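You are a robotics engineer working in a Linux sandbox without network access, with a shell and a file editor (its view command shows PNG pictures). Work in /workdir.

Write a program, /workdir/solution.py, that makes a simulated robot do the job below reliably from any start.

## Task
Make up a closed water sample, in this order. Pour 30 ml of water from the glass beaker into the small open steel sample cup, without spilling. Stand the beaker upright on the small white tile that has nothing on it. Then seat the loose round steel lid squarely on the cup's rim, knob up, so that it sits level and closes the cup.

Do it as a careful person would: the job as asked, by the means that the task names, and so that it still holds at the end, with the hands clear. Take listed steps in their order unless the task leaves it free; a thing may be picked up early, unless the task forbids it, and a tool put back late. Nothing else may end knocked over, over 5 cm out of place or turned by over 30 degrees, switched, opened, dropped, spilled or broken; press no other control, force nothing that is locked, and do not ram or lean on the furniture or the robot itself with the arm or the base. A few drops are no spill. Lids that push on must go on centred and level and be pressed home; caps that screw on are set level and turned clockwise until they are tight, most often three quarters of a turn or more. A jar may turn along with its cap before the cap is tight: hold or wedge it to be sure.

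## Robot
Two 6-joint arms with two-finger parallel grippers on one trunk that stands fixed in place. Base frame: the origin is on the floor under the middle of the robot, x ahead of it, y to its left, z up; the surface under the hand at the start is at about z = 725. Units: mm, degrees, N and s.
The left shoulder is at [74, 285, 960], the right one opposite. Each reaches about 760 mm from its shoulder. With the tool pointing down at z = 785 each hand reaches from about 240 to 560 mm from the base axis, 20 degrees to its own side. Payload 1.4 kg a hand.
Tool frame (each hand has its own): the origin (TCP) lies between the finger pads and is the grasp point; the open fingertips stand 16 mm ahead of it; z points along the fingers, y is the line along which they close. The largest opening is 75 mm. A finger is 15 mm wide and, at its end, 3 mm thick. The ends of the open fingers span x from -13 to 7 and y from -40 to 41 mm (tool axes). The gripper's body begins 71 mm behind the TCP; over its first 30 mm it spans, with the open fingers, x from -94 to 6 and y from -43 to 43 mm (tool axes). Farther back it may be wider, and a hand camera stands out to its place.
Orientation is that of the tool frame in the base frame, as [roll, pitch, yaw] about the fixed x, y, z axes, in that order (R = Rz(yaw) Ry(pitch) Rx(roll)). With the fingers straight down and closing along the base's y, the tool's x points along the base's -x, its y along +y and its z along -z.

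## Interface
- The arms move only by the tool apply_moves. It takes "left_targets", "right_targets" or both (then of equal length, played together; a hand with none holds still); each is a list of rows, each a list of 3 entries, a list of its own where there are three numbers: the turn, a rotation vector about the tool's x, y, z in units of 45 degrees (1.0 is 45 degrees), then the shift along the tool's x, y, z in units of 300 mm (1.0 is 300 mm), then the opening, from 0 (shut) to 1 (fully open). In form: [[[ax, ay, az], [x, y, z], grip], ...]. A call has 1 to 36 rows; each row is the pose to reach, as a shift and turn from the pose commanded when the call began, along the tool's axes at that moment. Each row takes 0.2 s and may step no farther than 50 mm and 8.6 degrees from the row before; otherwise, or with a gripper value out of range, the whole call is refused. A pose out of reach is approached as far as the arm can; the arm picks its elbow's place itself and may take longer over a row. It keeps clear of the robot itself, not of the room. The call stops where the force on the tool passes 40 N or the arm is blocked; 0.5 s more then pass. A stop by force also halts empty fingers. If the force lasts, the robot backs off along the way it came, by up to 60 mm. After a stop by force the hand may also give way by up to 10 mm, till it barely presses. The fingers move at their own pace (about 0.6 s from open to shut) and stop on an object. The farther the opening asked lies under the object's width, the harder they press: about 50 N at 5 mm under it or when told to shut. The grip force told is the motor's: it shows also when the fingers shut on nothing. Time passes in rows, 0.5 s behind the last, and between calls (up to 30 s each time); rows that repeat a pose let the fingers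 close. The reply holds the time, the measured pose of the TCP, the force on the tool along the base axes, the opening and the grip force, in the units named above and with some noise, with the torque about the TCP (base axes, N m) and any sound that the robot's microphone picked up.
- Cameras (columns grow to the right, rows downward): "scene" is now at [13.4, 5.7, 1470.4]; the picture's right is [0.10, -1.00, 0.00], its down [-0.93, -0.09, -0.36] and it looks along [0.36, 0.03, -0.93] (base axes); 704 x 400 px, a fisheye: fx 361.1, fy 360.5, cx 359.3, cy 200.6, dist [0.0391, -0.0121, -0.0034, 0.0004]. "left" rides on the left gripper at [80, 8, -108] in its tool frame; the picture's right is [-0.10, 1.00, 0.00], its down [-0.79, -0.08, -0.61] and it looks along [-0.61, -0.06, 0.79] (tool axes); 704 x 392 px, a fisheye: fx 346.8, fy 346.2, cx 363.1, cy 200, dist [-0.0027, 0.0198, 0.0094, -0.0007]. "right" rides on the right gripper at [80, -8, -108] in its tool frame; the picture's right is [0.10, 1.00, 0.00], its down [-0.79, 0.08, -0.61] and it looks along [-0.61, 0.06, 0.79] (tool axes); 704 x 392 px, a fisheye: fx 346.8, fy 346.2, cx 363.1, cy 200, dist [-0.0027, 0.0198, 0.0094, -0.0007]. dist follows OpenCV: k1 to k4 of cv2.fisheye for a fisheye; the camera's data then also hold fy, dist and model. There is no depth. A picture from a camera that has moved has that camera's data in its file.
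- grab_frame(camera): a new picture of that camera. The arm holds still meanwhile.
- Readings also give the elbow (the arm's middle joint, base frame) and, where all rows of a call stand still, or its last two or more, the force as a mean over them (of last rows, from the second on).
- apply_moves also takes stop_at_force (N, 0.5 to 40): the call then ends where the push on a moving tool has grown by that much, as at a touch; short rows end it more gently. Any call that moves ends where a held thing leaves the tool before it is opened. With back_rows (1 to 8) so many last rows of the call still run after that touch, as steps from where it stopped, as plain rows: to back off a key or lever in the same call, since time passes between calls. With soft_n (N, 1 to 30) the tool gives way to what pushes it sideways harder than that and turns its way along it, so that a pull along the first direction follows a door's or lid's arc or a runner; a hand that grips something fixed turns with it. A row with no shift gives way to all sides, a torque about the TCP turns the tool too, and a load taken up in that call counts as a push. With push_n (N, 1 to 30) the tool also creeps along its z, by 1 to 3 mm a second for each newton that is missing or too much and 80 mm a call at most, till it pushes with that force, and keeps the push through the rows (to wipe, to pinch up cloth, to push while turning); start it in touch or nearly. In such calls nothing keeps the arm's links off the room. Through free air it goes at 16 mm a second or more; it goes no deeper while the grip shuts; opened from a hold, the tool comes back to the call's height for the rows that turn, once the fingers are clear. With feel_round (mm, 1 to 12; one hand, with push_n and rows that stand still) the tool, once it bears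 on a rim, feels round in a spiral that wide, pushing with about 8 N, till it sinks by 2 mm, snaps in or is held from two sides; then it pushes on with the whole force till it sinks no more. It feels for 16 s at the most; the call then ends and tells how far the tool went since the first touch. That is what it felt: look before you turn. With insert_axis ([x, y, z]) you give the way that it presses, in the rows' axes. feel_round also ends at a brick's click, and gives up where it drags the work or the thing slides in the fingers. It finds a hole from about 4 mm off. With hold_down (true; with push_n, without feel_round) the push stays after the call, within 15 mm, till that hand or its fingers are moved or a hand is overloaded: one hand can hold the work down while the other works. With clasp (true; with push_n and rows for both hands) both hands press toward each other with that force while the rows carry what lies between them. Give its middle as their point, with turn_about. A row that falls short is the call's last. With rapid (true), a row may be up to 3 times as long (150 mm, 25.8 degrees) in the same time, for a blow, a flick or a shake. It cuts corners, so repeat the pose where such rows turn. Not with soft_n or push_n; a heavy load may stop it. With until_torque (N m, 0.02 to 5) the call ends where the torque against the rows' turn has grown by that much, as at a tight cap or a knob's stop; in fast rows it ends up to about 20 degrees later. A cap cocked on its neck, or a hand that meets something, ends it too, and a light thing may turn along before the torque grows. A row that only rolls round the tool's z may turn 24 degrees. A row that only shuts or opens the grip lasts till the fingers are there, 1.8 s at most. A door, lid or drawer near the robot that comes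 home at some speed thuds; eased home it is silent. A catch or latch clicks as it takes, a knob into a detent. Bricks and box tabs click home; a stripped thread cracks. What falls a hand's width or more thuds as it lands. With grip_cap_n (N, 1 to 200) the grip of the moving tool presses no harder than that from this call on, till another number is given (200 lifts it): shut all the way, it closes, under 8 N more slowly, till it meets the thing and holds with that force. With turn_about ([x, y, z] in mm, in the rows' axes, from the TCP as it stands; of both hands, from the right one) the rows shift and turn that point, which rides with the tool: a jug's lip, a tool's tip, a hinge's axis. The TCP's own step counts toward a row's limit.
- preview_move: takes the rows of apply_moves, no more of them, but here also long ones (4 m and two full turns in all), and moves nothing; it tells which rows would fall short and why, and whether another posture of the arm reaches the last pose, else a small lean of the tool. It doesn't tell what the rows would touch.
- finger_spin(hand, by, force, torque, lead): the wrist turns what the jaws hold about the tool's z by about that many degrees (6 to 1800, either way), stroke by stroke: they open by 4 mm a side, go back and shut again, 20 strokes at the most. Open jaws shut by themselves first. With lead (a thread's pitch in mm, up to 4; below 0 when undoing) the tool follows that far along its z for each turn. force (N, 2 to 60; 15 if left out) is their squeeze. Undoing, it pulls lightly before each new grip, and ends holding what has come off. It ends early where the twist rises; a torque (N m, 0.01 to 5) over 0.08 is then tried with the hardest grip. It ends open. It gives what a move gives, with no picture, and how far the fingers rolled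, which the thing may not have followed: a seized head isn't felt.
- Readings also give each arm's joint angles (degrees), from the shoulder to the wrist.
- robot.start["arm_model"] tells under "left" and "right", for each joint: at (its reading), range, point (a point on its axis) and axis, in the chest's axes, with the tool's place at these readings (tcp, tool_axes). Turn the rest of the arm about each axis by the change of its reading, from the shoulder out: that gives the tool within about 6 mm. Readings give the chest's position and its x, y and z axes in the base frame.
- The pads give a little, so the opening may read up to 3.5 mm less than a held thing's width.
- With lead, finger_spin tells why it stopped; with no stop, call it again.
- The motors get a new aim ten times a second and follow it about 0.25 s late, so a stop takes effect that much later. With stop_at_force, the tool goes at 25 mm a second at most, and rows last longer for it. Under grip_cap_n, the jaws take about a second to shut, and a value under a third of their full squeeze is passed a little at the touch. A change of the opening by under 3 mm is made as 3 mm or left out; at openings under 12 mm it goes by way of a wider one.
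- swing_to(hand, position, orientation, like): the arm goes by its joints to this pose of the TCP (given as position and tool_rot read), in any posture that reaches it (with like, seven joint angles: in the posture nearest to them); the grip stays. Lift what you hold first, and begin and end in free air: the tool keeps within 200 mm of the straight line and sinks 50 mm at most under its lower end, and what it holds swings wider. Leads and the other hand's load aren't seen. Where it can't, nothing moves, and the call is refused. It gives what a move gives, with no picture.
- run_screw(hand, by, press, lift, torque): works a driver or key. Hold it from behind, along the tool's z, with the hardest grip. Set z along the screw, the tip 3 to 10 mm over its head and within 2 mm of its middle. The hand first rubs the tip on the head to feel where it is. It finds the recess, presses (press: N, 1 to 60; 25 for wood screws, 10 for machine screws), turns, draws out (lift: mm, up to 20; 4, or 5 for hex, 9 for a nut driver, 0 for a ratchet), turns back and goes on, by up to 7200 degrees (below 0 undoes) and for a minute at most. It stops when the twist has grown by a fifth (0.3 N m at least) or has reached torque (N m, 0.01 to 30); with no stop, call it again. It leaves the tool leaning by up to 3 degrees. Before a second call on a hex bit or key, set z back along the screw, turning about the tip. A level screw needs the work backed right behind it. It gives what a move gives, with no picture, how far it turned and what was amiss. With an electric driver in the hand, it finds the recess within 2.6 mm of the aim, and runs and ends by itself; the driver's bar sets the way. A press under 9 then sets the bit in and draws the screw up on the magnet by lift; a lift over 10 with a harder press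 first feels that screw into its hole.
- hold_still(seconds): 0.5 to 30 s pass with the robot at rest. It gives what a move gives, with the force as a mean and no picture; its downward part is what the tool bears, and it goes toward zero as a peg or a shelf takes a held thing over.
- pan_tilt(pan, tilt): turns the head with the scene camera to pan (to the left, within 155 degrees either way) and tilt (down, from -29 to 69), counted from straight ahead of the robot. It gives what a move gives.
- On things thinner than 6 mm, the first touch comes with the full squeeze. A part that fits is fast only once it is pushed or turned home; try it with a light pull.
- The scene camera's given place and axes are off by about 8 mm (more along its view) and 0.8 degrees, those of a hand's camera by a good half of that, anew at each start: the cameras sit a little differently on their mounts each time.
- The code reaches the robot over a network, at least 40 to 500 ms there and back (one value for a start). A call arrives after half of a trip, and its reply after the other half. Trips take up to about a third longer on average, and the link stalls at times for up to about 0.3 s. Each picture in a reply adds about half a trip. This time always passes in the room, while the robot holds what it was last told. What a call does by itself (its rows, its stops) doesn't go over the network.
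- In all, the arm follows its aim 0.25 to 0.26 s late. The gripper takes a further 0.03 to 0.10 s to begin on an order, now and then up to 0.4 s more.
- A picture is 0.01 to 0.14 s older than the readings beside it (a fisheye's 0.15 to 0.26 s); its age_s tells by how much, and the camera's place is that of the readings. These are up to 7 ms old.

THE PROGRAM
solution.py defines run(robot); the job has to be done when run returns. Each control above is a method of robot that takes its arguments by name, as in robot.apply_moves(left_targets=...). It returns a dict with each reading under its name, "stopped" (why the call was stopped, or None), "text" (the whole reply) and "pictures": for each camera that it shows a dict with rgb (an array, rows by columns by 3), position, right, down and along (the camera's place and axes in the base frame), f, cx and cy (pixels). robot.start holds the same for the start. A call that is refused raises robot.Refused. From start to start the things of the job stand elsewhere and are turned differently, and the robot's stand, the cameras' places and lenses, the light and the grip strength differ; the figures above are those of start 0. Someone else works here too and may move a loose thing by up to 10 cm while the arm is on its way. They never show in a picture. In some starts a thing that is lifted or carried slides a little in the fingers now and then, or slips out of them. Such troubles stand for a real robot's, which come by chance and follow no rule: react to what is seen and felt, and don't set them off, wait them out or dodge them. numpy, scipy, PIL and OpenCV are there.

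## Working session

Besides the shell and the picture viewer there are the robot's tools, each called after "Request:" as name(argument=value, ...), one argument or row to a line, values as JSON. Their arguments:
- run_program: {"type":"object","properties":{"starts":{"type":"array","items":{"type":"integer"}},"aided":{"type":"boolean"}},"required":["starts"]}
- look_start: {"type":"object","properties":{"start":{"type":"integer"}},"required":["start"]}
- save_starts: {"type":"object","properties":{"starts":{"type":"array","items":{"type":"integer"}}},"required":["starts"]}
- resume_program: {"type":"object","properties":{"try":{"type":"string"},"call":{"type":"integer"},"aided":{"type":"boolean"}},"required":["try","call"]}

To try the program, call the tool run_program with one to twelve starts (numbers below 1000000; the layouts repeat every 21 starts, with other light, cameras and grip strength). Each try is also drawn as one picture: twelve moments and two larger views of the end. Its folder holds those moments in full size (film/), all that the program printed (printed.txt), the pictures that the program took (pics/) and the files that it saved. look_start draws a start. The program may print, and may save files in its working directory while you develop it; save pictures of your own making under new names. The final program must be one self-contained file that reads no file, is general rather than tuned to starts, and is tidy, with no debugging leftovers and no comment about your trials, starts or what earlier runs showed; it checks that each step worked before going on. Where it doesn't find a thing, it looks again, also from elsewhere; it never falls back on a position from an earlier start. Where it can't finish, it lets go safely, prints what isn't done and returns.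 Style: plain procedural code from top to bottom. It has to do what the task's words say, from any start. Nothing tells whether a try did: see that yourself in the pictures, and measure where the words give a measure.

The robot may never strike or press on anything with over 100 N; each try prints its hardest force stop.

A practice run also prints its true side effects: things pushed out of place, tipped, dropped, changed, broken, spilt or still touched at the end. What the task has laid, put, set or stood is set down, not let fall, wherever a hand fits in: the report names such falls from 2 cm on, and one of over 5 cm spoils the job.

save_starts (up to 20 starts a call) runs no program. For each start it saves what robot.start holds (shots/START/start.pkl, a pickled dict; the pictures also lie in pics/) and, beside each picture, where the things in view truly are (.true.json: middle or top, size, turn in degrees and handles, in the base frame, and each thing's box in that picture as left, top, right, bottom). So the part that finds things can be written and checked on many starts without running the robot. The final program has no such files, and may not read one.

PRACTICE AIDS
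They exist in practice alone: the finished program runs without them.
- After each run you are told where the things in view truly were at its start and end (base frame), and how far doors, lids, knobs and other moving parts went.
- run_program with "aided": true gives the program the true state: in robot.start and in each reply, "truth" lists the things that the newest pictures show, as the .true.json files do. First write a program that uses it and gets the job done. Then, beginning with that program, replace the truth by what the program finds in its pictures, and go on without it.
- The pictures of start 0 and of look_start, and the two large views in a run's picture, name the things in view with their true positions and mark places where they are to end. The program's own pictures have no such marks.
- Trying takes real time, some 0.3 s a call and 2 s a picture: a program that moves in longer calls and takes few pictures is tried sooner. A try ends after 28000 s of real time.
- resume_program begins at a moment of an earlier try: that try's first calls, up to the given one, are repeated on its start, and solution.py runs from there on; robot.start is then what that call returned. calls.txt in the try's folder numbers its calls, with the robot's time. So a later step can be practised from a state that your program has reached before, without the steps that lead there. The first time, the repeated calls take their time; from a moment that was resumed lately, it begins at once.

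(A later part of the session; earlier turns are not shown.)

View /workdir/view/beakers.png

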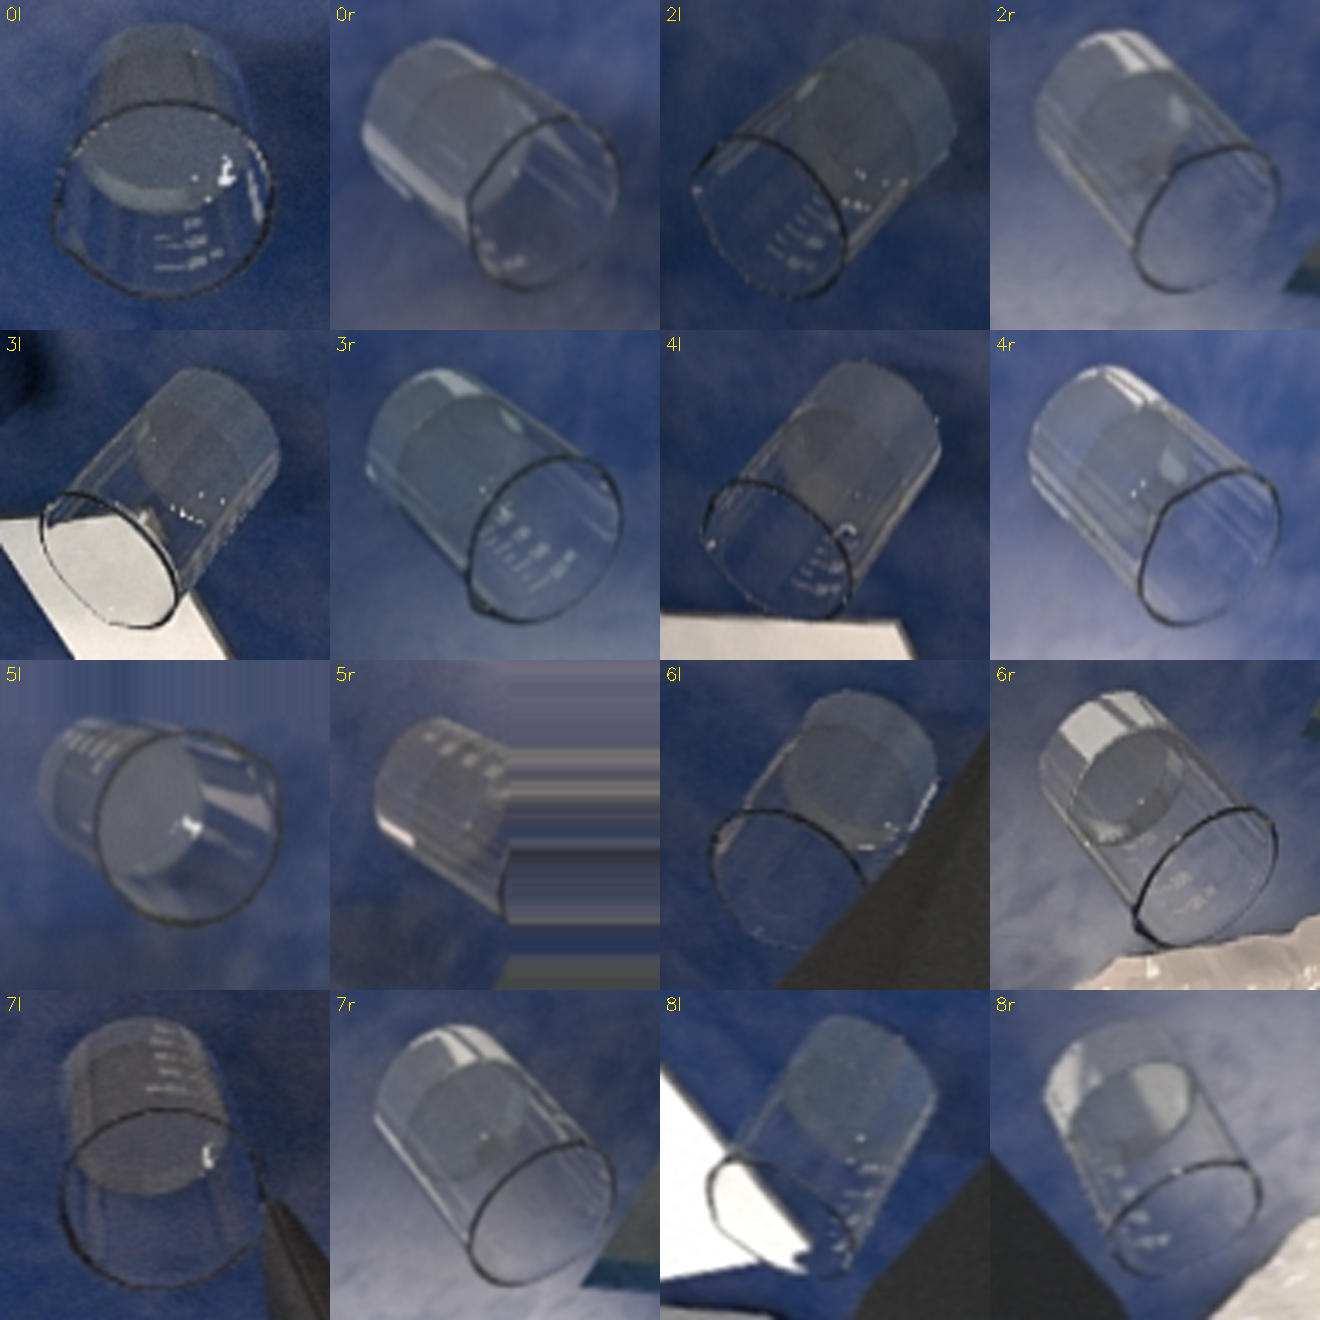

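View /workdir/view/cups.png

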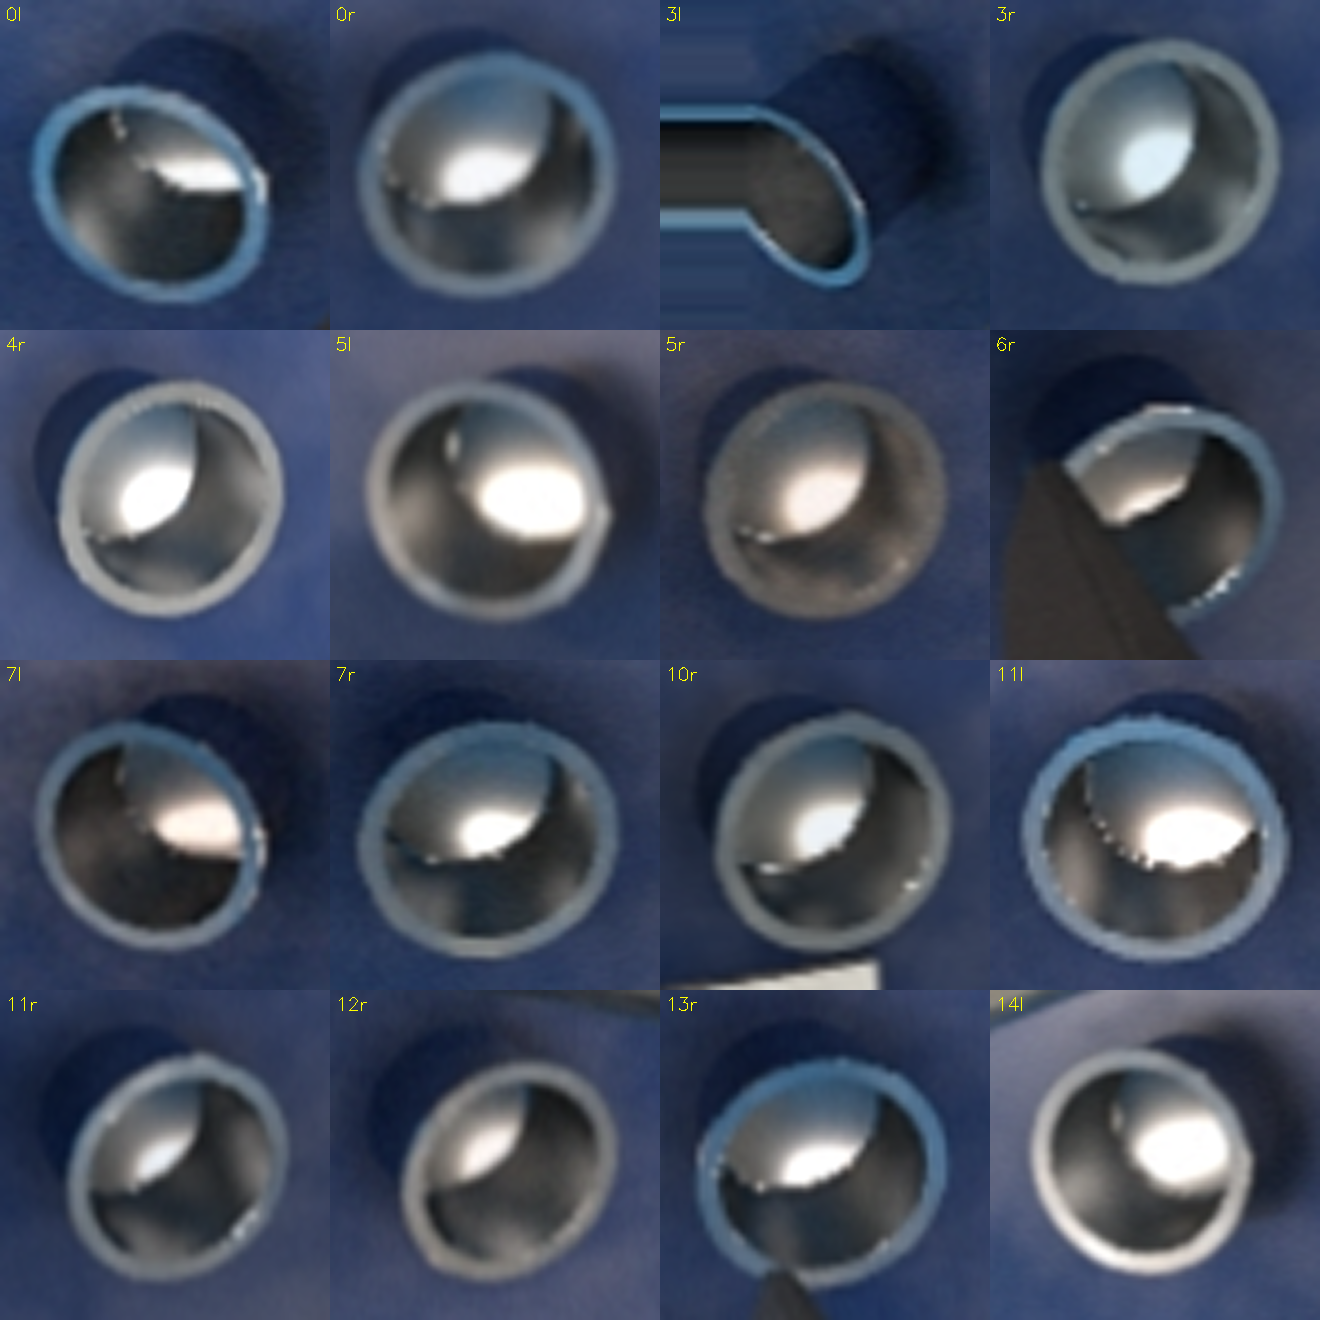

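View /workdir/view/lids.png

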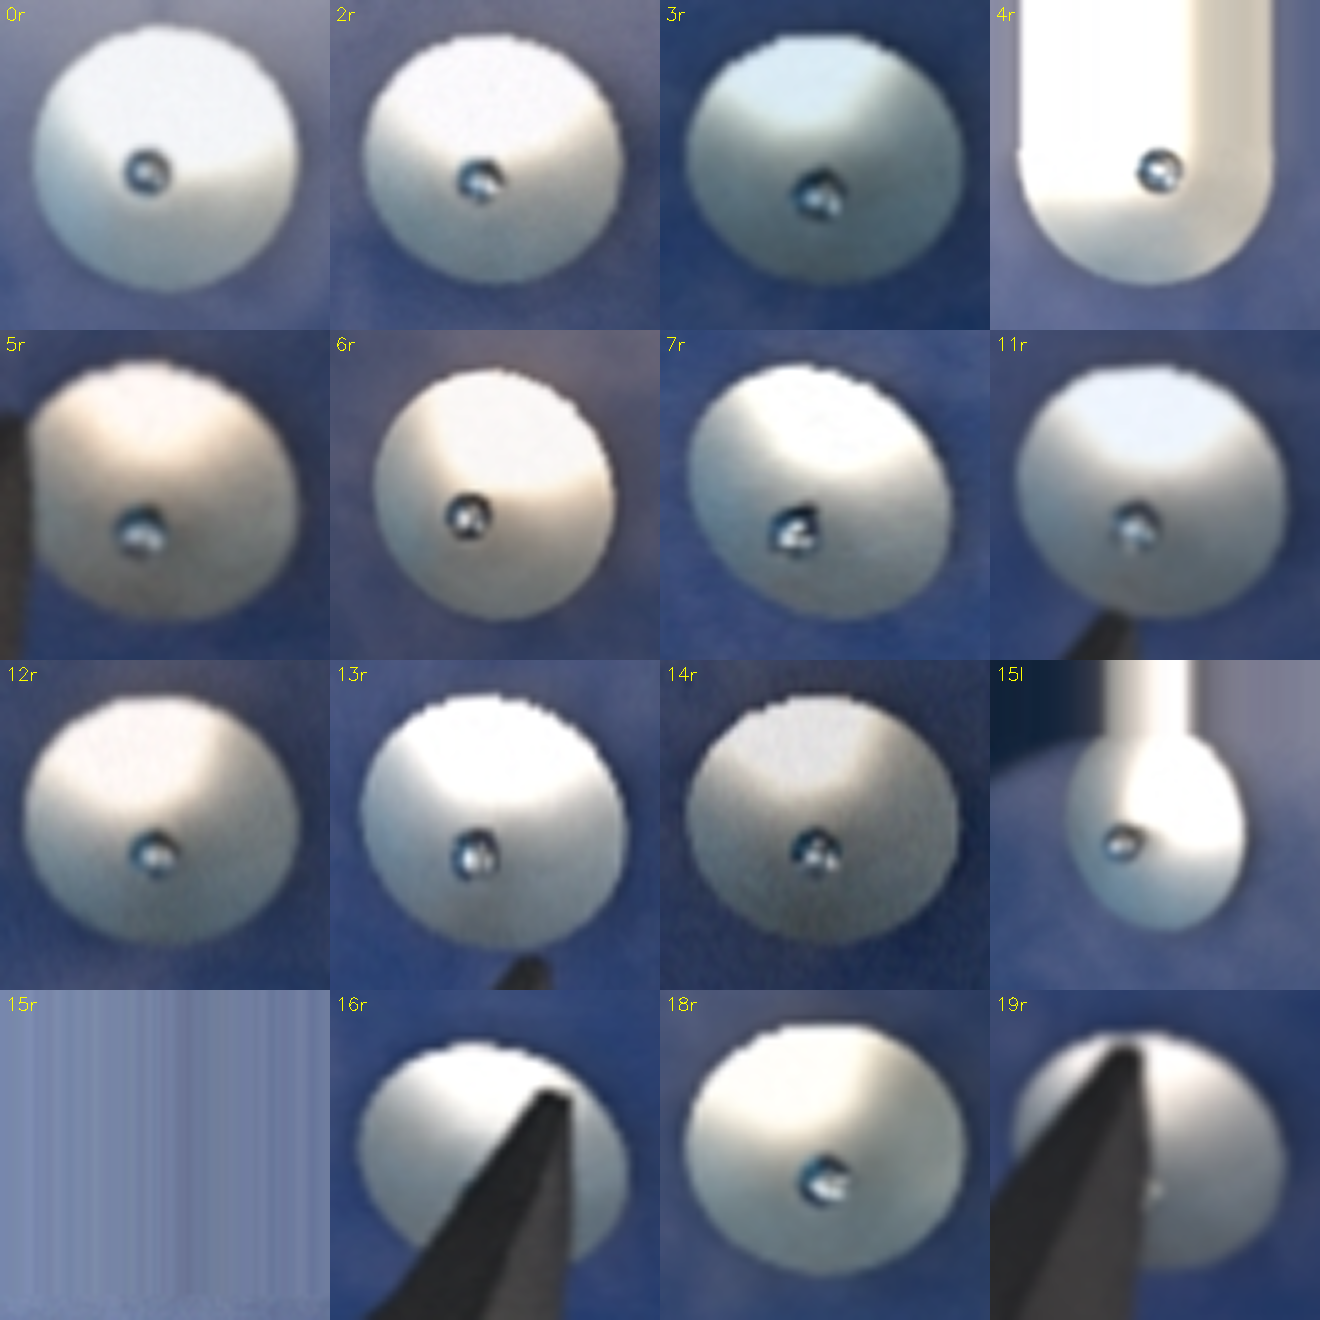

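```bash
cd /workdir; cat > solution.py <<'E'
import numpy as np, time, os
def show(tag,r):
    print('==',tag); print(r['text']); print({k:(v if k not in('pictures','text','truth') else list(v) if k=='pictures' else '..') for k,v in r.items()})
def run(robot):
    print(os.getcwd(), [a for a in dir(robot) if not a.startswith('_')])
    print(robot.start.get('truth'))
    r=robot.pan_tilt(pan=0,tilt=58); show('pt',r)
    rows=[[[0,0,0],[0,(i+1)*30/300,0],1] for i in range(6)]
    r=robot.preview_move(left_targets=rows); show('prev',r)
    r=robot.apply_moves(left_targets=rows); show('mv',r)
    print(r.get('truth'))
    r=robot.grab_frame(camera='left'); show('gf',r)
    r=robot.hold_still(seconds=1); show('hs',r)
    r=robot.swing_to(hand='left',position=[300,400,900],orientation=[180,-60,180]); show('sw',r)
    r=robot.grab_frame(camera='left'); 
    r=robot.grab_frame(camera='scene'); 
E
```

```text
(no output)
```

Request:
run_program(
  starts=[0],
  aided=true,
)

```text
start 0: the program crashed; ended at 6 s after 6 calls; force stops 0; side effects: none; picture: runs/003_start0/film.png
truly, at the start (base frame, mm): lab beaker middle [336.0, 38.0, 772.0], turned 98.0 degrees; steel sample cup middle [375.0, -151.0, 746.0], turned -48.0 degrees; small white tile middle [549.0, -67.0, 728.0], turned -95.0 degrees; flat cup lid middle [308.0, -347.0, 737.0], turned -122.0 degrees; sixth sample cup rim top [375.0, -151.0, 766.0], turned -163.0 degrees; test tube middle [515.0, -463.0, 804.0], turned 161.0 degrees; watch glass middle [540.0, -310.0, 730.0], turned -90.0 degrees; test tube middle [516.0, -493.0, 804.0], turned 161.0 degrees; test tube middle [550.0, -491.0, 804.0], turned 147.0 degrees; test tube middle [518.0, -523.0, 804.0], turned 161.0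 degrees; test tube middle [556.0, -551.0, 804.0], turned 111.0 degrees
truly, at the end (base frame, mm): lab beaker middle [336.0, 38.0, 772.0], turned 98.0 degrees; steel sample cup middle [375.0, -151.0, 746.0], turned -48.0 degrees; small white tile middle [549.0, -67.0, 728.0], turned -95.0 degrees; flat cup lid middle [308.0, -347.0, 737.0], turned -122.0 degrees; sixth sample cup rim top [375.0, -151.0, 766.0], turned -163.0 degrees; test tube middle [515.0, -463.0, 804.0], turned 161.0 degrees; watch glass middle [540.0, -310.0, 730.0], turned -90.0 degrees; test tube middle [516.0, -493.0, 804.0], turned 161.0 degrees; test tube middle [550.0, -491.0, 804.0], turned 147.0 degrees; test tube middle [518.0, -523.0, 804.0], turned 161.0 degrees; test tube middle [556.0, -551.0, 804.0], turned 111.0 degrees; top drawer middle [451.0, -375.0, 616.0], slid to 0.0 (shut 0.0, open 455.0)
truly, parts that move: top drawer slides from 0 (shut) to 455 (open) mm: 0 at the start, 0 to 0 on the way, 0 at the end
 [150.0, 17.0, 17.0], 'yaw': 111.0, 'tilt': 92, 'foot_top_z': [729.0, 879.0]}]
== gf
taken
{'stopped': None, 'text': '..', 'taken': '', 'truth': '..', 'pictures': ['left']}
== hs
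time: 5.6
left_position: [274.4, 208.2, 975.3]
left_tool_rot: [179.6, 0.3, 179.9]
left_force: [2.8, -1.4, 2.1]
left_mean force: [3.14, -1.24, 1.36]
left_wrist_torque: [0.07, -0.01, 0.03]
left_gripper_width: 74.9
left_grip_force: 0.0
left_joint angles: [19.8, 0.3, 0.0, 105.3, 74.2, 90.4, 19.7]
left_elbow: [80.1, 293.1, 1224.0]
right_position: [310.8, -244.0, 1019.8]
right_tool_rot: [179.5, 0.4, 179.9]
right_force: [1.2, 0.5, -0.6]
right_mean force: [0.22, 0.13, 0.16]
right_wrist_torque: [0.0, 0.03, -0.02]
right_gripper_width: 74.9
right_grip_force: 0.1
right_joint angles: [10.6, 6.2, 0.0, 88.9, 84.4, 89.6, 10.7]
right_elbow: [107.7, -291.1, 1222.0]
chest position: [0.0, -0.0, 960.1]
chest axes: [[1.0, 0.0, 0.0], [0.0, 1.0, 0.0], [0.0, 0.0, 1.0]]
head pan, tilt: [0.0, 58.0]
{'stopped': None, 'text': '..', 'time': 5.6, 'left_position': [274.4, 208.2, 975.3], 'left_tool_rot': [179.6, 0.3, 179.9], 'left_force': [2.8, -1.4, 2.1], 'left_mean force': [3.14, -1.24, 1.36], 'left_wrist_torque': [0.07, -0.01, 0.03], 'left_gripper_width': 74.9, 'left_grip_force': 0.0, 'left_joint angles': [19.8, 0.3, 0.0, 105.3, 74.2, 90.4, 19.7], 'left_elbow': [80.1, 293.1, 1224.0], 'right_position': [310.8, -244.0, 1019.8], 'right_tool_rot': [179.5, 0.4, 179.9], 'right_force': [1.2, 0.5, -0.6], 'right_mean force': [0.22, 0.13, 0.16], 'right_wrist_torque': [0.0, 0.03, -0.02], 'right_gripper_width': 74.9, 'right_grip_force': 0.1, 'right_joint angles': [10.6, 6.2, 0.0, 88.9, 84.4, 89.6, 10.7], 'right_elbow': [107.7, -291.1, 1222.0], 'chest position': [0.0, -0.0, 960.1], 'chest axes': [[1.0, 0.0, 0.0], [0.0, 1.0, 0.0], [0.0, 0.0, 1.0]], 'head pan, tilt': [0.0, 58.0], 'truth': '..', 'pictures': []}
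Traceback (most recent call last):
  File "solution.py", line 14, in run
    r=robot.swing_to(hand='left',position=[300,400,900],orientation=[180,-60,180]); show('sw',r)
Refused: it found no way there; nothing moved
```

```bash
cd /workdir; ls -R runs/003_start0 | head -50; cat runs/003_start0/calls.txt | cut -c1-300; grep -v "^{'stopped\|^\[{" runs/003_start0/printed.txt | cut -c1-700 | head -70; grep "^\[{" runs/003_start0/printed.txt | head -1 | cut -c1-900; grep -o "'pictures': \[.*\]" runs/003_start0/printed.txt
```

```text
runs/003_start0:
calls.txt
film
film.png
pics
printed.txt
solution.py

runs/003_start0/film:
00_0s.png
01_0s.png
02_0s.png
03_6s.png
04_6s.png
05_6s.png
06_6s.png
07_6s.png
08_6s.png
09_6s.png
10_6s.png
11_6s.png

runs/003_start0/pics:
000_left.json
000_left.png
000_right.json
000_right.png
000_scene.json
000_scene.png
004_left.json
004_left.png
1 1.3 s pan_tilt
2 1.5 s preview_move
3 3.5 s apply_moves
4 3.7 s grab_frame
5 5.6 s hold_still
/workdir/runs/003_start0 ['Refused', 'start']
== pt
time: 1.3
left_position: [272.7, 29.8, 978.4]
left_tool_rot: [-179.7, 0.6, 179.8]
left_force: [-0.3, 0.5, -0.3]
left_wrist_torque: [0.01, 0.03, 0.0]
left_gripper_width: 74.9
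left_grip_force: 0.0
left_joint angles: [46.6, 21.8, 0.0, 78.7, 78.8, 90.3, 46.4]
left_elbow: [141.2, 214.1, 1205.0]
right_position: [310.8, -243.9, 1019.8]
right_tool_rot: [179.5, 0.4, 179.9]
right_force: [0.2, 0.1, -0.6]
right_wrist_torque: [-0.02, 0.0, 0.02]
right_gripper_width: 74.9
right_grip_force: 0.1
right_joint angles: [10.6, 6.2, 0.0, 88.9, 84.4, 89.6, 10.7]
right_elbow: [107.7, -291.1, 1222.0]
chest position: [0.0, -0.0, 960.1]
chest axes: [[1.0, 0.0, 0.0], [0.0, 1.0, 0.0], [0.0, 0.0, 1.0]]
head pan, tilt: [0.0, 58.0]
== prev
every row is in reach
== mv
time: 3.5
left_position: [274.5, 208.2, 975.3]
left_tool_rot: [179.7, 0.4, 179.9]
left_force: [4.5, -2.3, 1.9]
left_wrist_torque: [0.09, 0.03, 0.07]
left_gripper_width: 74.9
left_grip_force: 0.0
left_joint angles: [19.8, 0.3, 0.0, 105.3, 74.2, 90.4, 19.7]
left_elbow: [80.1, 293.1, 1224.0]
right_position: [310.8, -244.0, 1019.8]
right_tool_rot: [179.5, 0.4, 179.9]
right_force: [0.3, 0.3, -1.0]
right_wrist_torque: [-0.02, -0.01, 0.0]
right_gripper_width: 74.9
right_grip_force: 0.2
right_joint angles: [10.6, 6.2, 0.0, 88.9, 84.4, 89.6, 10.7]
right_elbow: [107.7, -291.1, 1222.0]
left joints allow a turn about the tool's z of: [150.0, -100.0]
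chest position: [0.0, -0.0, 960.1]
chest axes: [[1.0, 0.0, 0.0], [0.0, 1.0, 0.0], [0.0, 0.0, 1.0]]
head pan, tilt: [0.0, 58.0]
== gf
taken
== hs
time: 5.6
left_position: [274.4, 208.2, 975.3]
left_tool_rot: [179.6, 0.3, 179.9]
left_force: [2.8, -1.4, 2.1]
left_mean force: [3.14, -1.24, 1.36]
left_wrist_torque: [0.07, -0.01, 0.03]
left_gripper_width: 74.9
left_grip_force: 0.0
left_joint angles: [19.8, 0.3, 0.0, 105.3, 74.2, 90.4, 19.7]
left_elbow: [80.1, 293.1, 1224.0]
right_position: [310.8, -244.0, 1019.8]
right_tool_rot: [179.5, 0.4, 179.9]
right_force: [1.2, 0.5, -0.6]
right_mean force: [0.22, 0.13, 0.16]
right_wrist_torque: [0.0, 0.03, -0.02]
right_gripper_width: 74.9
right_grip_force: 0.1
right_joint angles: [10.6, 6.2, 0.0, 88.9, 84.4, 89.6, 10.7]
right_elbow: [107.7, -291.1, 1222.0]
chest position: [0.0, -0.0, 960.1]
chest axes: [[1.0, 0.0, 0.0], [0.0, 1.0, 0.0], [0.0, 0.0, 1.0]]
[{'name': 'lab beaker', 'centre': [336.0, 38.0, 772.0], 'size': [75.0, 71.0, 95.0], 'yaw': 98.0, 'tilt': 0, 'foot_top_z': [725.0, 820.0]}, {'name': 'steel sample cup', 'centre': [375.0, -151.0, 746.0], 'size': [62.0, 59.0, 41.0], 'yaw': -48.0, 'tilt': 0, 'foot_top_z': [725.0, 766.0]}, {'name': 'small white tile', 'centre': [549.0, -67.0, 728.0], 'size': [210.0, 136.0, 6.0], 'yaw': -95.0, 'tilt': 0, 'foot_top_z': [725.0, 731.0]}, {'name': 'flat cup lid', 'centre': [308.0, -347.0, 737.0], 'size': [64.0, 64.0, 25.0], 'yaw': -122.0, 'tilt': 0, 'foot_top_z': [725.0, 750.0]}, {'name': 'sixth sample cup rim', 'top': [375.0, -151.0, 766.0], 'size': [8.0, 8.0], 'yaw': -163.0}, {'name': 'test tube', 'centre': [515.0, -463.0, 804.0], 'size': [150.0, 17.0, 17.0], 'yaw': 161.0, 'tilt': 92, 'foot_top_z': [728.0, 879.0]}, {'name': 'watch glass', 'centre': [540.0, -310.0, 730.0], 'size': [80.0, 80.0, 11
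'pictures': []
'pictures': []
'pictures': []
'pictures': ['left']
'pictures': []
```

```bash
cd /workdir; cat > kin.py <<'E'
import numpy as np, pickle, json
from scipy.spatial.transform import Rotation as Rot
def load(s): return pickle.load(open(f'/workdir/shots/{s}/start.pkl','rb'))
def truth(s):
    th={}
    for c in ['scene','left','right']:
        for t in json.load(open(f'/workdir/shots/{s}/pics/000_{c}.true.json'))['things']:
            th.setdefault(t['name'],t)
    return th
def rod(a,t):
    K=np.array([[0,-a[2],a[1]],[a[2],0,-a[0]],[-a[1],a[0],0]])
    return np.eye(3)+np.sin(t)*K+(1-np.cos(t))*K@K
def model(st,hand):
    m=st['arm_model'][hand]; J=[0,1,3,4,5,6]
    ax=np.array(m['axis'])[J]; ax/=np.linalg.norm(ax,axis=1)[:,None]
    c=np.array(st['chest position'])
    return dict(at=np.array(m['at'])[J],rng=np.array(m['range'])[J],pt=np.array(m['point'])[J]+c,ax=ax,tcp=np.array(m['tcp'])+c,R=Rot.from_matrix(np.array(m['tool_axes']).T).as_matrix())
def fk(m,q):
    R=np.eye(3);t=np.zeros(3);P=[];A=[]
    for i in range(6):
        P.append(R@m['pt'][i]+t);A.append(R@m['ax'][i])
        r=rod(m['ax'][i],np.radians(q[i]-m['at'][i]))
        t=R@(m['pt'][i]-r@m['pt'][i])+t;R=R@r
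    return R@m['tcp']+t,R@m['R'],np.array(P),np.array(A)
def ik(m,p,R,q):
    q=np.array(q,float)
    for it in range(60):
        p0,R0,P,A=fk(m,q)
        e=np.r_[p-p0,200*Rot.from_matrix(R@R0.T).as_rotvec()]
        if np.linalg.norm(e)<.3:break
        J=np.vstack([np.cross(A,p0-P).T,200*A.T])
        d=np.degrees(np.linalg.solve(J.T@J+30*np.eye(6),J.T@e))
        d*=min(1,20/np.abs(d).max())
        q=np.clip(q+d,m['rng'][:,0],m['rng'][:,1])
    return q,np.linalg.norm(e)
def toolR(az,pitch):
    return Rot.from_euler('xyz',[180,90-pitch,180+az],degrees=True).as_matrix()
if __name__=='__main__':
    np.set_printoptions(precision=1,suppress=True,linewidth=150)
    st=load(0);m=model(st,'left')
    print(fk(m,[19.8,0.3,105.3,74.2,90.4,19.7])[:2])
    print(fk(m,[0,0,90,0,90,0]))
    print(toolR(0,30))
    for s in range(21):
        th=truth(s)
        out=f'{s:2d} '
        for pitch in (25,35,45,55):
            out+=f' | p{pitch}'
            for n in ('lab beaker','small white tile'):
                c=np.array(th[n]['centre']);c[2]=785
                rad=np.degrees(np.arctan2(c[1]-300,c[0]-60))
                q,e=ik(m,c,toolR(rad,pitch),[-rad,20,100,0,90,0])
                out+=f' {np.hypot(c[1]-300,c[0]-60):4.0f}:'+(f'{q[1]:4.0f}{q[2]:4.0f}{q[3]:4.0f}' if e<1 else f'  e={e:5.0f}   ')
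        print(out)
E
python3 kin.py
```

```text
(array([274.5, 208.3, 975.5]), array([[-1.,  0.,  0.],
       [ 0.,  1.,  0.],
       [-0.,  0., -1.]]))
(array([ 565.3,  300. , 1240. ]), array([[-0., -0.,  1.],
       [-0.,  1.,  0.],
       [-1., -0., -0.]]), array([[  60. ,  300. ,  919.2],
       [  80. ,  299.9,  960.1],
       [  80. ,  299.9, 1224.1],
       [ 325. ,  300. , 1284.1],
       [ 399. ,  300. , 1323.6],
       [ 434.3,  300. , 1284. ]]), array([[ 0.,  0., -1.],
       [-0.,  1.,  0.],
       [-0.,  1.,  0.],
       [-0.,  1.,  0.],
       [ 0., -0.,  1.],
       [-1., -0.,  0.]]))
[[-0.5  0.   0.9]
 [ 0.   1.   0. ]
 [-0.9  0.  -0.5]]
 0  | p25  381:  34 157 -76  611:  56  94 -35 | p35  381:  25 151 -51  611:  55  85 -15 | p45  381:  22 143 -29  611:  59  71   5 | p55  381:  23 133 -10  611:  67  49  29
 1  | p25  444:  37 141 -64  692:  71  61 -17 | p35  444:  32 135 -42  692:  76  42   7 | p45  444:  30 126 -22  692:  e=   17    | p55  444:  32 116  -3  692:  e=   53   
 2  | p25  368:  34 159 -79  700:  73  56 -14 | p35  368:  24 154 -53  700:  80  35  10 | p45  368:  20 146 -31  700:  e=   24    | p55  368:  21 136 -11  700:  e=   60   
 3  | p25  425:  36 146 -67  625:  58  90 -32 | p35  425:  30 140 -45  625:  58  80 -13 | p45  425:  28 131 -24  625:  62  64   9 | p55  425:  29 121  -5  625:  73  37  35
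 4  | p25  360:  34 161 -80  588:  52 102 -39 | p35  360:  23 156 -54  588:  51  93 -20 | p45  360:  19 148 -31  588:  54  81   0 | p55  360:  19 138 -12  588:  60  63  22
 5  | p25  224:  e=  223     590:  53 102 -39 | p35  224:  e=  114     590:  52  93 -20 | p45  224:  e=   32     590:  54  80   1 | p55  224:  -6 169 -17  590:  61  62  22
 6  | p25  377:  34 157 -77  657:  63  77 -26 | p35  377:  25 152 -52  657:  65  65  -5 | p45  377:  21 143 -30  657:  72  44  19 | p55  377:  22 133 -10  657:  e=   21   
 7  | p25  357:  34 162 -81  664:  65  74 -24 | p35  357:  23 156 -54  664:  67  61  -3 | p45  357:  18 148 -32  664:  76  37  22 | p55  357:  19 138 -12  664:  e=   27   
 8  | p25  526:  45 120 -50  715:  79  45  -9 | p35  526:  42 113 -30  715:  e=    9    | p45  526:  43 103 -11  715:  e=   39    | p55  526:  46  90   9  715:  e=   74   
 9  | p25  424:  36 146 -67  707:  76  51 -12 | p35  424:  30 140 -45  707:  86  22  17 | p45  424:  28 132 -24  707:  e=   31    | p55  424:  29 121  -5  707:  e=   66   
10  | p25  494:  41 129 -55  603:  54  97 -37 | p35  494:  38 122 -35  603:  54  88 -17 | p45  494:  38 112 -15  603:  57  75   3 | p55  494:  41 100   4  603:  64  55  26
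11  | p25  266:  e=   98     562:  49 110 -44 | p35  266:  e=   20     562:  47 102 -24 | p45  266:   5 169 -39  562:  49  91  -5 | p55  266:   3 160 -18  562:  54  76  15
12  | p25  606:  55  96 -36  720:  81  41  -6 | p35  606:  54  87 -17  720:  e=   12    | p45  606:  58  74   4  720:  e=   44    | p55  606:  65  53  27  720:  e=   79   
13  | p25  392:  35 154 -74  586:  52 103 -40 | p35  392:  26 148 -49  586:  51  94 -20 | p45  392:  23 140 -28  586:  53  82  -0 | p55  392:  24 130  -9  586:  59  65  21
14  | p25  399:  35 152 -72  642:  61  83 -29 | p35  399:  27 146 -48  642:  62  72  -9 | p45  399:  24 138 -27  642:  67  55  13 | p55  399:  25 128  -8  642:  e=    6   
15  | p25  311:  e=   37     541:  46 116 -48 | p35  311:  19 167 -62  541:  44 109 -28 | p45  311:  12 159 -36  541:  45  98  -8 | p55  311:  11 149 -16  541:  49  84  12
16  | p25  488:  41 131 -56  581:  51 104 -41 | p35  488:  37 124 -36  581:  50  96 -21 | p45  488:  37 114 -16  581:  52  84  -1 | p55  488:  40 103   3  581:  58  67  20
17  | p25  381:  34 156 -76  671:  66  71 -22 | p35  381:  25 151 -51  671:  69  57  -1 | p45  381:  22 142 -29  671:  81  27  27 | p55  381:  23 132 -10  671:  e=   34   
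18  | p25  469:  39 135 -60  662:  64  75 -25 | p35  469:  35 129 -39  662:  66  62  -4 | p45  469:  34 120 -19  662:  75  39  21 | p55  469:  36 108   0  662:  e=   25   
19  | p25  370:  34 159 -78  679:  68  67 -20 | p35  370:  24 153 -53  679:  71  52   1 | p45  370:  20 145 -30  679:  e=    6    | p55  370:  21 135 -11  679:  e=   41   
20  | p25  357:  34 162 -81  626:  58  89 -32 | p35  357:  23 156 -54  626:  58  79 -12 | p45  357:  18 148 -32  626:  62  64   9 | p55  357:  19 138 -12  626:  74  36  35
```

```bash
cd /workdir; cat > dev.py <<'E'
import numpy as np, pickle, json, cv2
from scipy.spatial.transform import Rotation as Rot
from kin import model, fk, ik, toolR, rod
np.set_printoptions(precision=1,suppress=True,linewidth=160)
S={}
LOG=[]
def pose(r,h): return np.array(r[h+'_position'],float),Rot.from_euler('xyz',r[h+'_tool_rot'],degrees=True).as_matrix()
def init(robot,down=True):
    S['robot']=robot; S['r']=robot.start
    for h in('left','right'):
        p,R=pose(robot.start,h)
        S[h]=[p,toolR(0,90) if down else R,1.0]
def path(h,poses,grip=None,**kw):
    p0,R0,g=S[h]
    if grip is not None: g=grip
    for k in range(0,len(poses),36):
        ch=poses[k:k+36]
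        rows=[[(Rot.from_matrix(R0.T@R).as_rotvec(degrees=True)/45).tolist(),(R0.T@(p-p0)/300).tolist(),g] for p,R in ch]
        r=S['robot'].apply_moves(**{h+'_targets':rows},**kw)
        S['r']=r
        p0,R0=ch[-1]
        S[h]=[p0,R0,g]
        if r['stopped']:
            print('STOP',r['stopped']); S[h]=[*pose(r,h),g]; break
    p,R=pose(r,h)
    extra=[l for l in r['text'].split('\n') if not l.startswith(('left_','right_','chest','head','time','left joints','right joints'))]
    print(f"t={r['time']} {h} p={p} dp={p-S[h][0]} dR={Rot.from_matrix(R@S[h][1].T).as_rotvec(degrees=True)} F={r[h+'_force']} w={r[h+'_gripper_width']} g={r[h+'_grip_force']} q={r[h+'_joint angles']}",extra)
    return r
def line(p0,R0,p,R,step=30,ang=6):
    v=Rot.from_matrix(R0.T@R).as_rotvec()
    n=max(1,int(np.ceil(max(np.linalg.norm(p-p0)/step,np.degrees(np.linalg.norm(v))/ang))))
    return [(p0+(p-p0)*(i/n),R0@Rot.from_rotvec(v*i/n).as_matrix()) for i in range(1,n+1)]
def go(h,p,R=None,step=30,ang=6,grip=None,hold=0,**kw):
    p0,R0,g=S[h]
    if R is None:R=R0
    L=line(p0,R0,np.array(p,float),R,step,ang)
    return path(h,L+L[-1:]*hold,grip,**kw)
def snap(c,tag=''):
    r=S['robot'].grab_frame(camera=c)
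    LOG.append(dict(tag=tag,cam=c,pic=r['pictures'][c],r={k:v for k,v in S['r'].items() if k!='pictures'},truth=r.get('truth')))
    return r['pictures'][c]
def save(): pickle.dump(LOG,open('log.pkl','wb'))
def thing(r,n):
    for t in r['truth']:
        if t['name']==n: return t
E
cat > solution.py <<'E'
import sys; sys.path.insert(0,'/workdir')
from dev import *
def run(robot):
    try: body(robot)
    finally: save()
def body(robot):
    init(robot)
    b=np.array(thing(robot.start,'lab beaker')['centre']); c=np.array(thing(robot.start,'steel sample cup')['centre'])
    robot.pan_tilt(pan=0,tilt=60)
    go('left',[280,400,980]); go('right',[280,-420,1000])
    snap('scene','survey')
    az=np.degrees(np.arctan2(b[1]-300,b[0]-60)); R=toolR(az,35); u=np.array([np.cos(np.radians(az)),np.sin(np.radians(az)),0])
    g=np.array([b[0],b[1],725+58.])
    go('left',g-u*40+[0,0,130],R); snap('left','high'); snap('scene','high')
    go('left',g-u*70+[0,0,50],R); snap('left','mid')
    go('left',g-u*70,R); snap('left','pre'); snap('scene','pre'); snap('right','pre')
    go('left',g-u*45,R); snap('left','pre2')
E
```

```text
(no output)
```

Request:
run_program(
  starts=[8],
  aided=true,
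)

```text
start 8: the program ran to its end; ended at 13 s after 15 calls; force stops 0; side effects: none; picture: runs/004_start8/film.png
truly, at the start (base frame, mm): lab beaker middle [518.0, 42.0, 772.0], turned 95.0 degrees; steel sample cup middle [398.0, -140.0, 746.0], turned -47.0 degrees; small white tile middle [592.0, -178.0, 728.0], turned -78.0 degrees; flat cup lid middle [450.0, -380.0, 737.0], turned 47.0 degrees; sixth sample cup rim top [398.0, -140.0, 766.0], turned -162.0 degrees; test tube middle [565.0, -512.0, 804.0], turned 161.0 degrees; watch glass middle [590.0, -360.0, 730.0], turned -90.0 degrees; napkin pack middle [669.0, 323.0, 776.0], turned -80.0 degrees; test tube middle [566.0, -543.0, 804.0], turned 161.0 degrees
truly, at the end (base frame, mm): lab beaker middle [518.0, 42.0, 772.0], turned 95.0 degrees; steel sample cup middle [398.0, -140.0, 746.0], turned -47.0 degrees; small white tile middle [592.0, -178.0, 728.0], turned -78.0 degrees; flat cup lid middle [450.0, -380.0, 737.0], turned 47.0 degrees; sixth sample cup rim top [398.0, -140.0, 766.0], turned -162.0 degrees; napkin pack middle [669.0, 323.0, 776.0], turned -80.0 degrees; test tube middle [565.0, -512.0, 804.0], turned 161.0 degrees; test tube middle [566.0, -543.0, 804.0], turned 161.0 degrees; test tube middle [568.0, -573.0, 804.0], turned 161.0 degrees; test tube middle [600.0, -541.0, 804.0], turned 147.0 degrees; test tube middle [575.0, -633.0, 804.0], turned 110.0 degrees; watch glass middle [590.0, -360.0, 730.0], turned -90.0 degrees; hot plate dial middle [772.0, 373.0, 788.0], turned to 0.0 degrees (shut 0.0, open 270.0); test tube middle [606.0, -601.0, 804.0], turned 111.0 degrees; test tube rack middle [590.0, -590.0, 762.0], turned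 -87.0 degrees; black hot plate plug middle [920.0, 50.0, 779.0], turned -90.0 degrees
truly, parts that move: top drawer slides from 0 (shut) to 455 (open) mm: 0 at the start, 0 to 0 on the way, 0 at the end; hot plate dial turns from 0 (shut) to 270 (open) degrees: 0 at the start, 0 to 0 on the way, 0 at the end
t=2.0 left p=[282.  399.4 979.7] dp=[ 2.  -0.6 -0.3] dR=[0.6 0.4 0.2] F=[4.5, 0.1, 1.3] w=75.0 g=0.0 q=[-20.1, 2.7, 0.0, 101.9, 75.4, 90.7, -19.9] []
t=3.7 right p=[ 275.8 -418.9 1000.9] dp=[-4.2  1.1  0.9] dR=[ 0.2  0.5 -0.1] F=[-4.2, 3.8, -3.3] w=75.0 g=0.0 q=[-24.6, 3.5, 0.0, 96.3, 80.7, 90.0, -24.4] []
t=7.4 left p=[481.   65.1 907.5] dp=[-2.1  3.5 -5.5] dR=[0.3 1.  0.4] F=[-5.1, 3.0, 1.3] w=75.0 g=0.0 q=[29.1, 16.8, 0.0, 117.5, -8.3, 89.9, 0.2] []
t=9.2 left p=[459.5  76.2 833.4] dp=[ 2.5 -0.2  0.4] dR=[-0.1  0.3  0.3] F=[0.8, 0.5, 2.9] w=75.0 g=0.0 q=[29.3, 23.6, 0.0, 130.5, -28.9, 90.1, 0.3] []
t=10.5 left p=[458.7  76.4 783.8] dp=[1.7 0.  0.8] dR=[-0.1  0.3  0.3] F=[-1.0, 0.8, 3.7] w=75.0 g=0.1 q=[29.3, 33.5, 0.0, 131.8, -40.0, 90.1, 0.3] []
t=12.2 left p=[478.2  66.9 782.1] dp=[-0.6  2.8 -0.9] dR=[-0.1  0.2  0.4] F=[-5.5, 2.5, 3.1] w=75.0 g=0.1 q=[29.2, 36.5, 0.0, 126.1, -37.5, 90.1, 0.2] []
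```

```bash
cd /workdir; cat > sheet.py <<'E'
import cv2,numpy as np,pickle,sys,glob
def sheet(ims,out,cols=2,scale=1):
    ims=[cv2.resize(i,None,fx=scale,fy=scale,interpolation=cv2.INTER_AREA if scale<1 else cv2.INTER_CUBIC) if scale!=1 else i for i in ims]
    H=max(i.shape[0] for i in ims);W=max(i.shape[1] for i in ims)
    ims=[cv2.copyMakeBorder(i,0,H-i.shape[0],0,W-i.shape[1],cv2.BORDER_CONSTANT) for i in ims]
    while len(ims)%cols: ims.append(np.zeros_like(ims[0]))
    cv2.imwrite(out,np.vstack([np.hstack(ims[i:i+cols]) for i in range(0,len(ims),cols)]))
def lab(im,t):
    im=np.ascontiguousarray(im); cv2.putText(im,t,(4,14),0,.45,(0,255,255),1); return im
if __name__=='__main__':
    d=glob.glob(f'/workdir/runs/{sys.argv[1]}*')[0]
    L=pickle.load(open(d+'/log.pkl','rb'))
    sel=sys.argv[2] if len(sys.argv)>2 else 'True'
    crop=eval(sys.argv[5]) if len(sys.argv)>5 else None
    ims=[]
    for i,e in enumerate(L):
        if eval(sel,dict(i=i,cam=e['cam'],tag=e['tag'])):
            im=e['pic']['rgb'][:,:,::-1]
            if crop: im=im[crop[1]:crop[3],crop[0]:crop[2]]
            sc=float(sys.argv[4]) if len(sys.argv)>4 else 1
            im=cv2.resize(np.ascontiguousarray(im),None,fx=sc,fy=sc,interpolation=cv2.INTER_AREA if sc<1 else cv2.INTER_CUBIC)
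            ims.append(lab(im,f"{i} {e['cam']} {e['tag']}"))
    sheet(ims,'/workdir/view/s.png',int(sys.argv[3]) if len(sys.argv)>3 else 2)
E
python3 sheet.py 004
```

```text
(no output)
```

View /workdir/view/s.png

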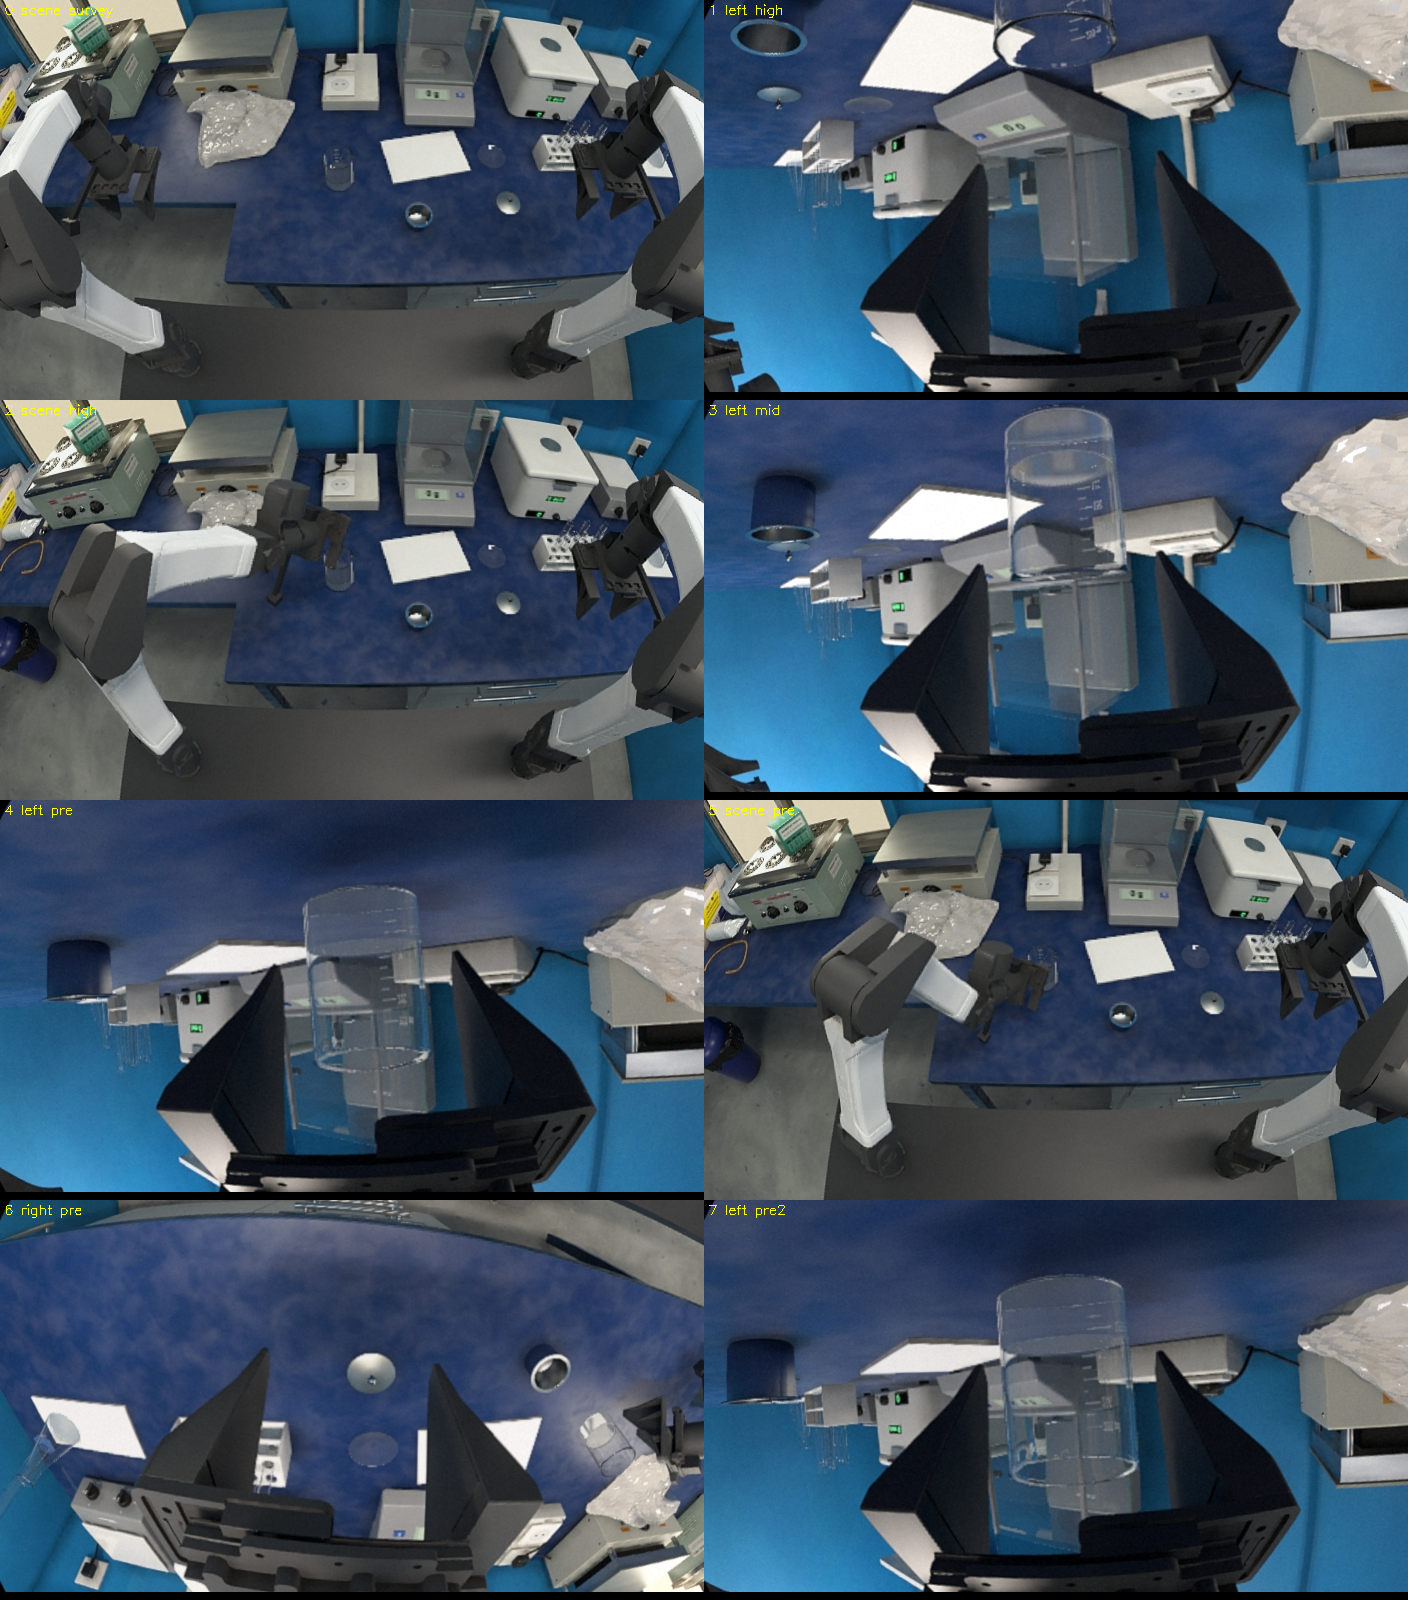

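```bash
cd /workdir; python3 - <<'E'
import pickle,cv2,numpy as np
from sheet import *
L=pickle.load(open('runs/004_start8/log.pkl','rb'))
ims=[]
for i,(x,y) in [(3,(360,95)),(4,(368,180)),(7,(365,180))]:
    im=np.ascontiguousarray(L[i]['pic']['rgb'][:,:,::-1])
    cr=cv2.getRectSubPix(im,(170,240),(x,y))[::-1,::-1]
    ims.append(cv2.resize(cr,None,fx=3,fy=3,interpolation=cv2.INTER_CUBIC))
sheet(ims,'view/s.png',3)
E
```

```text
(no output)
```

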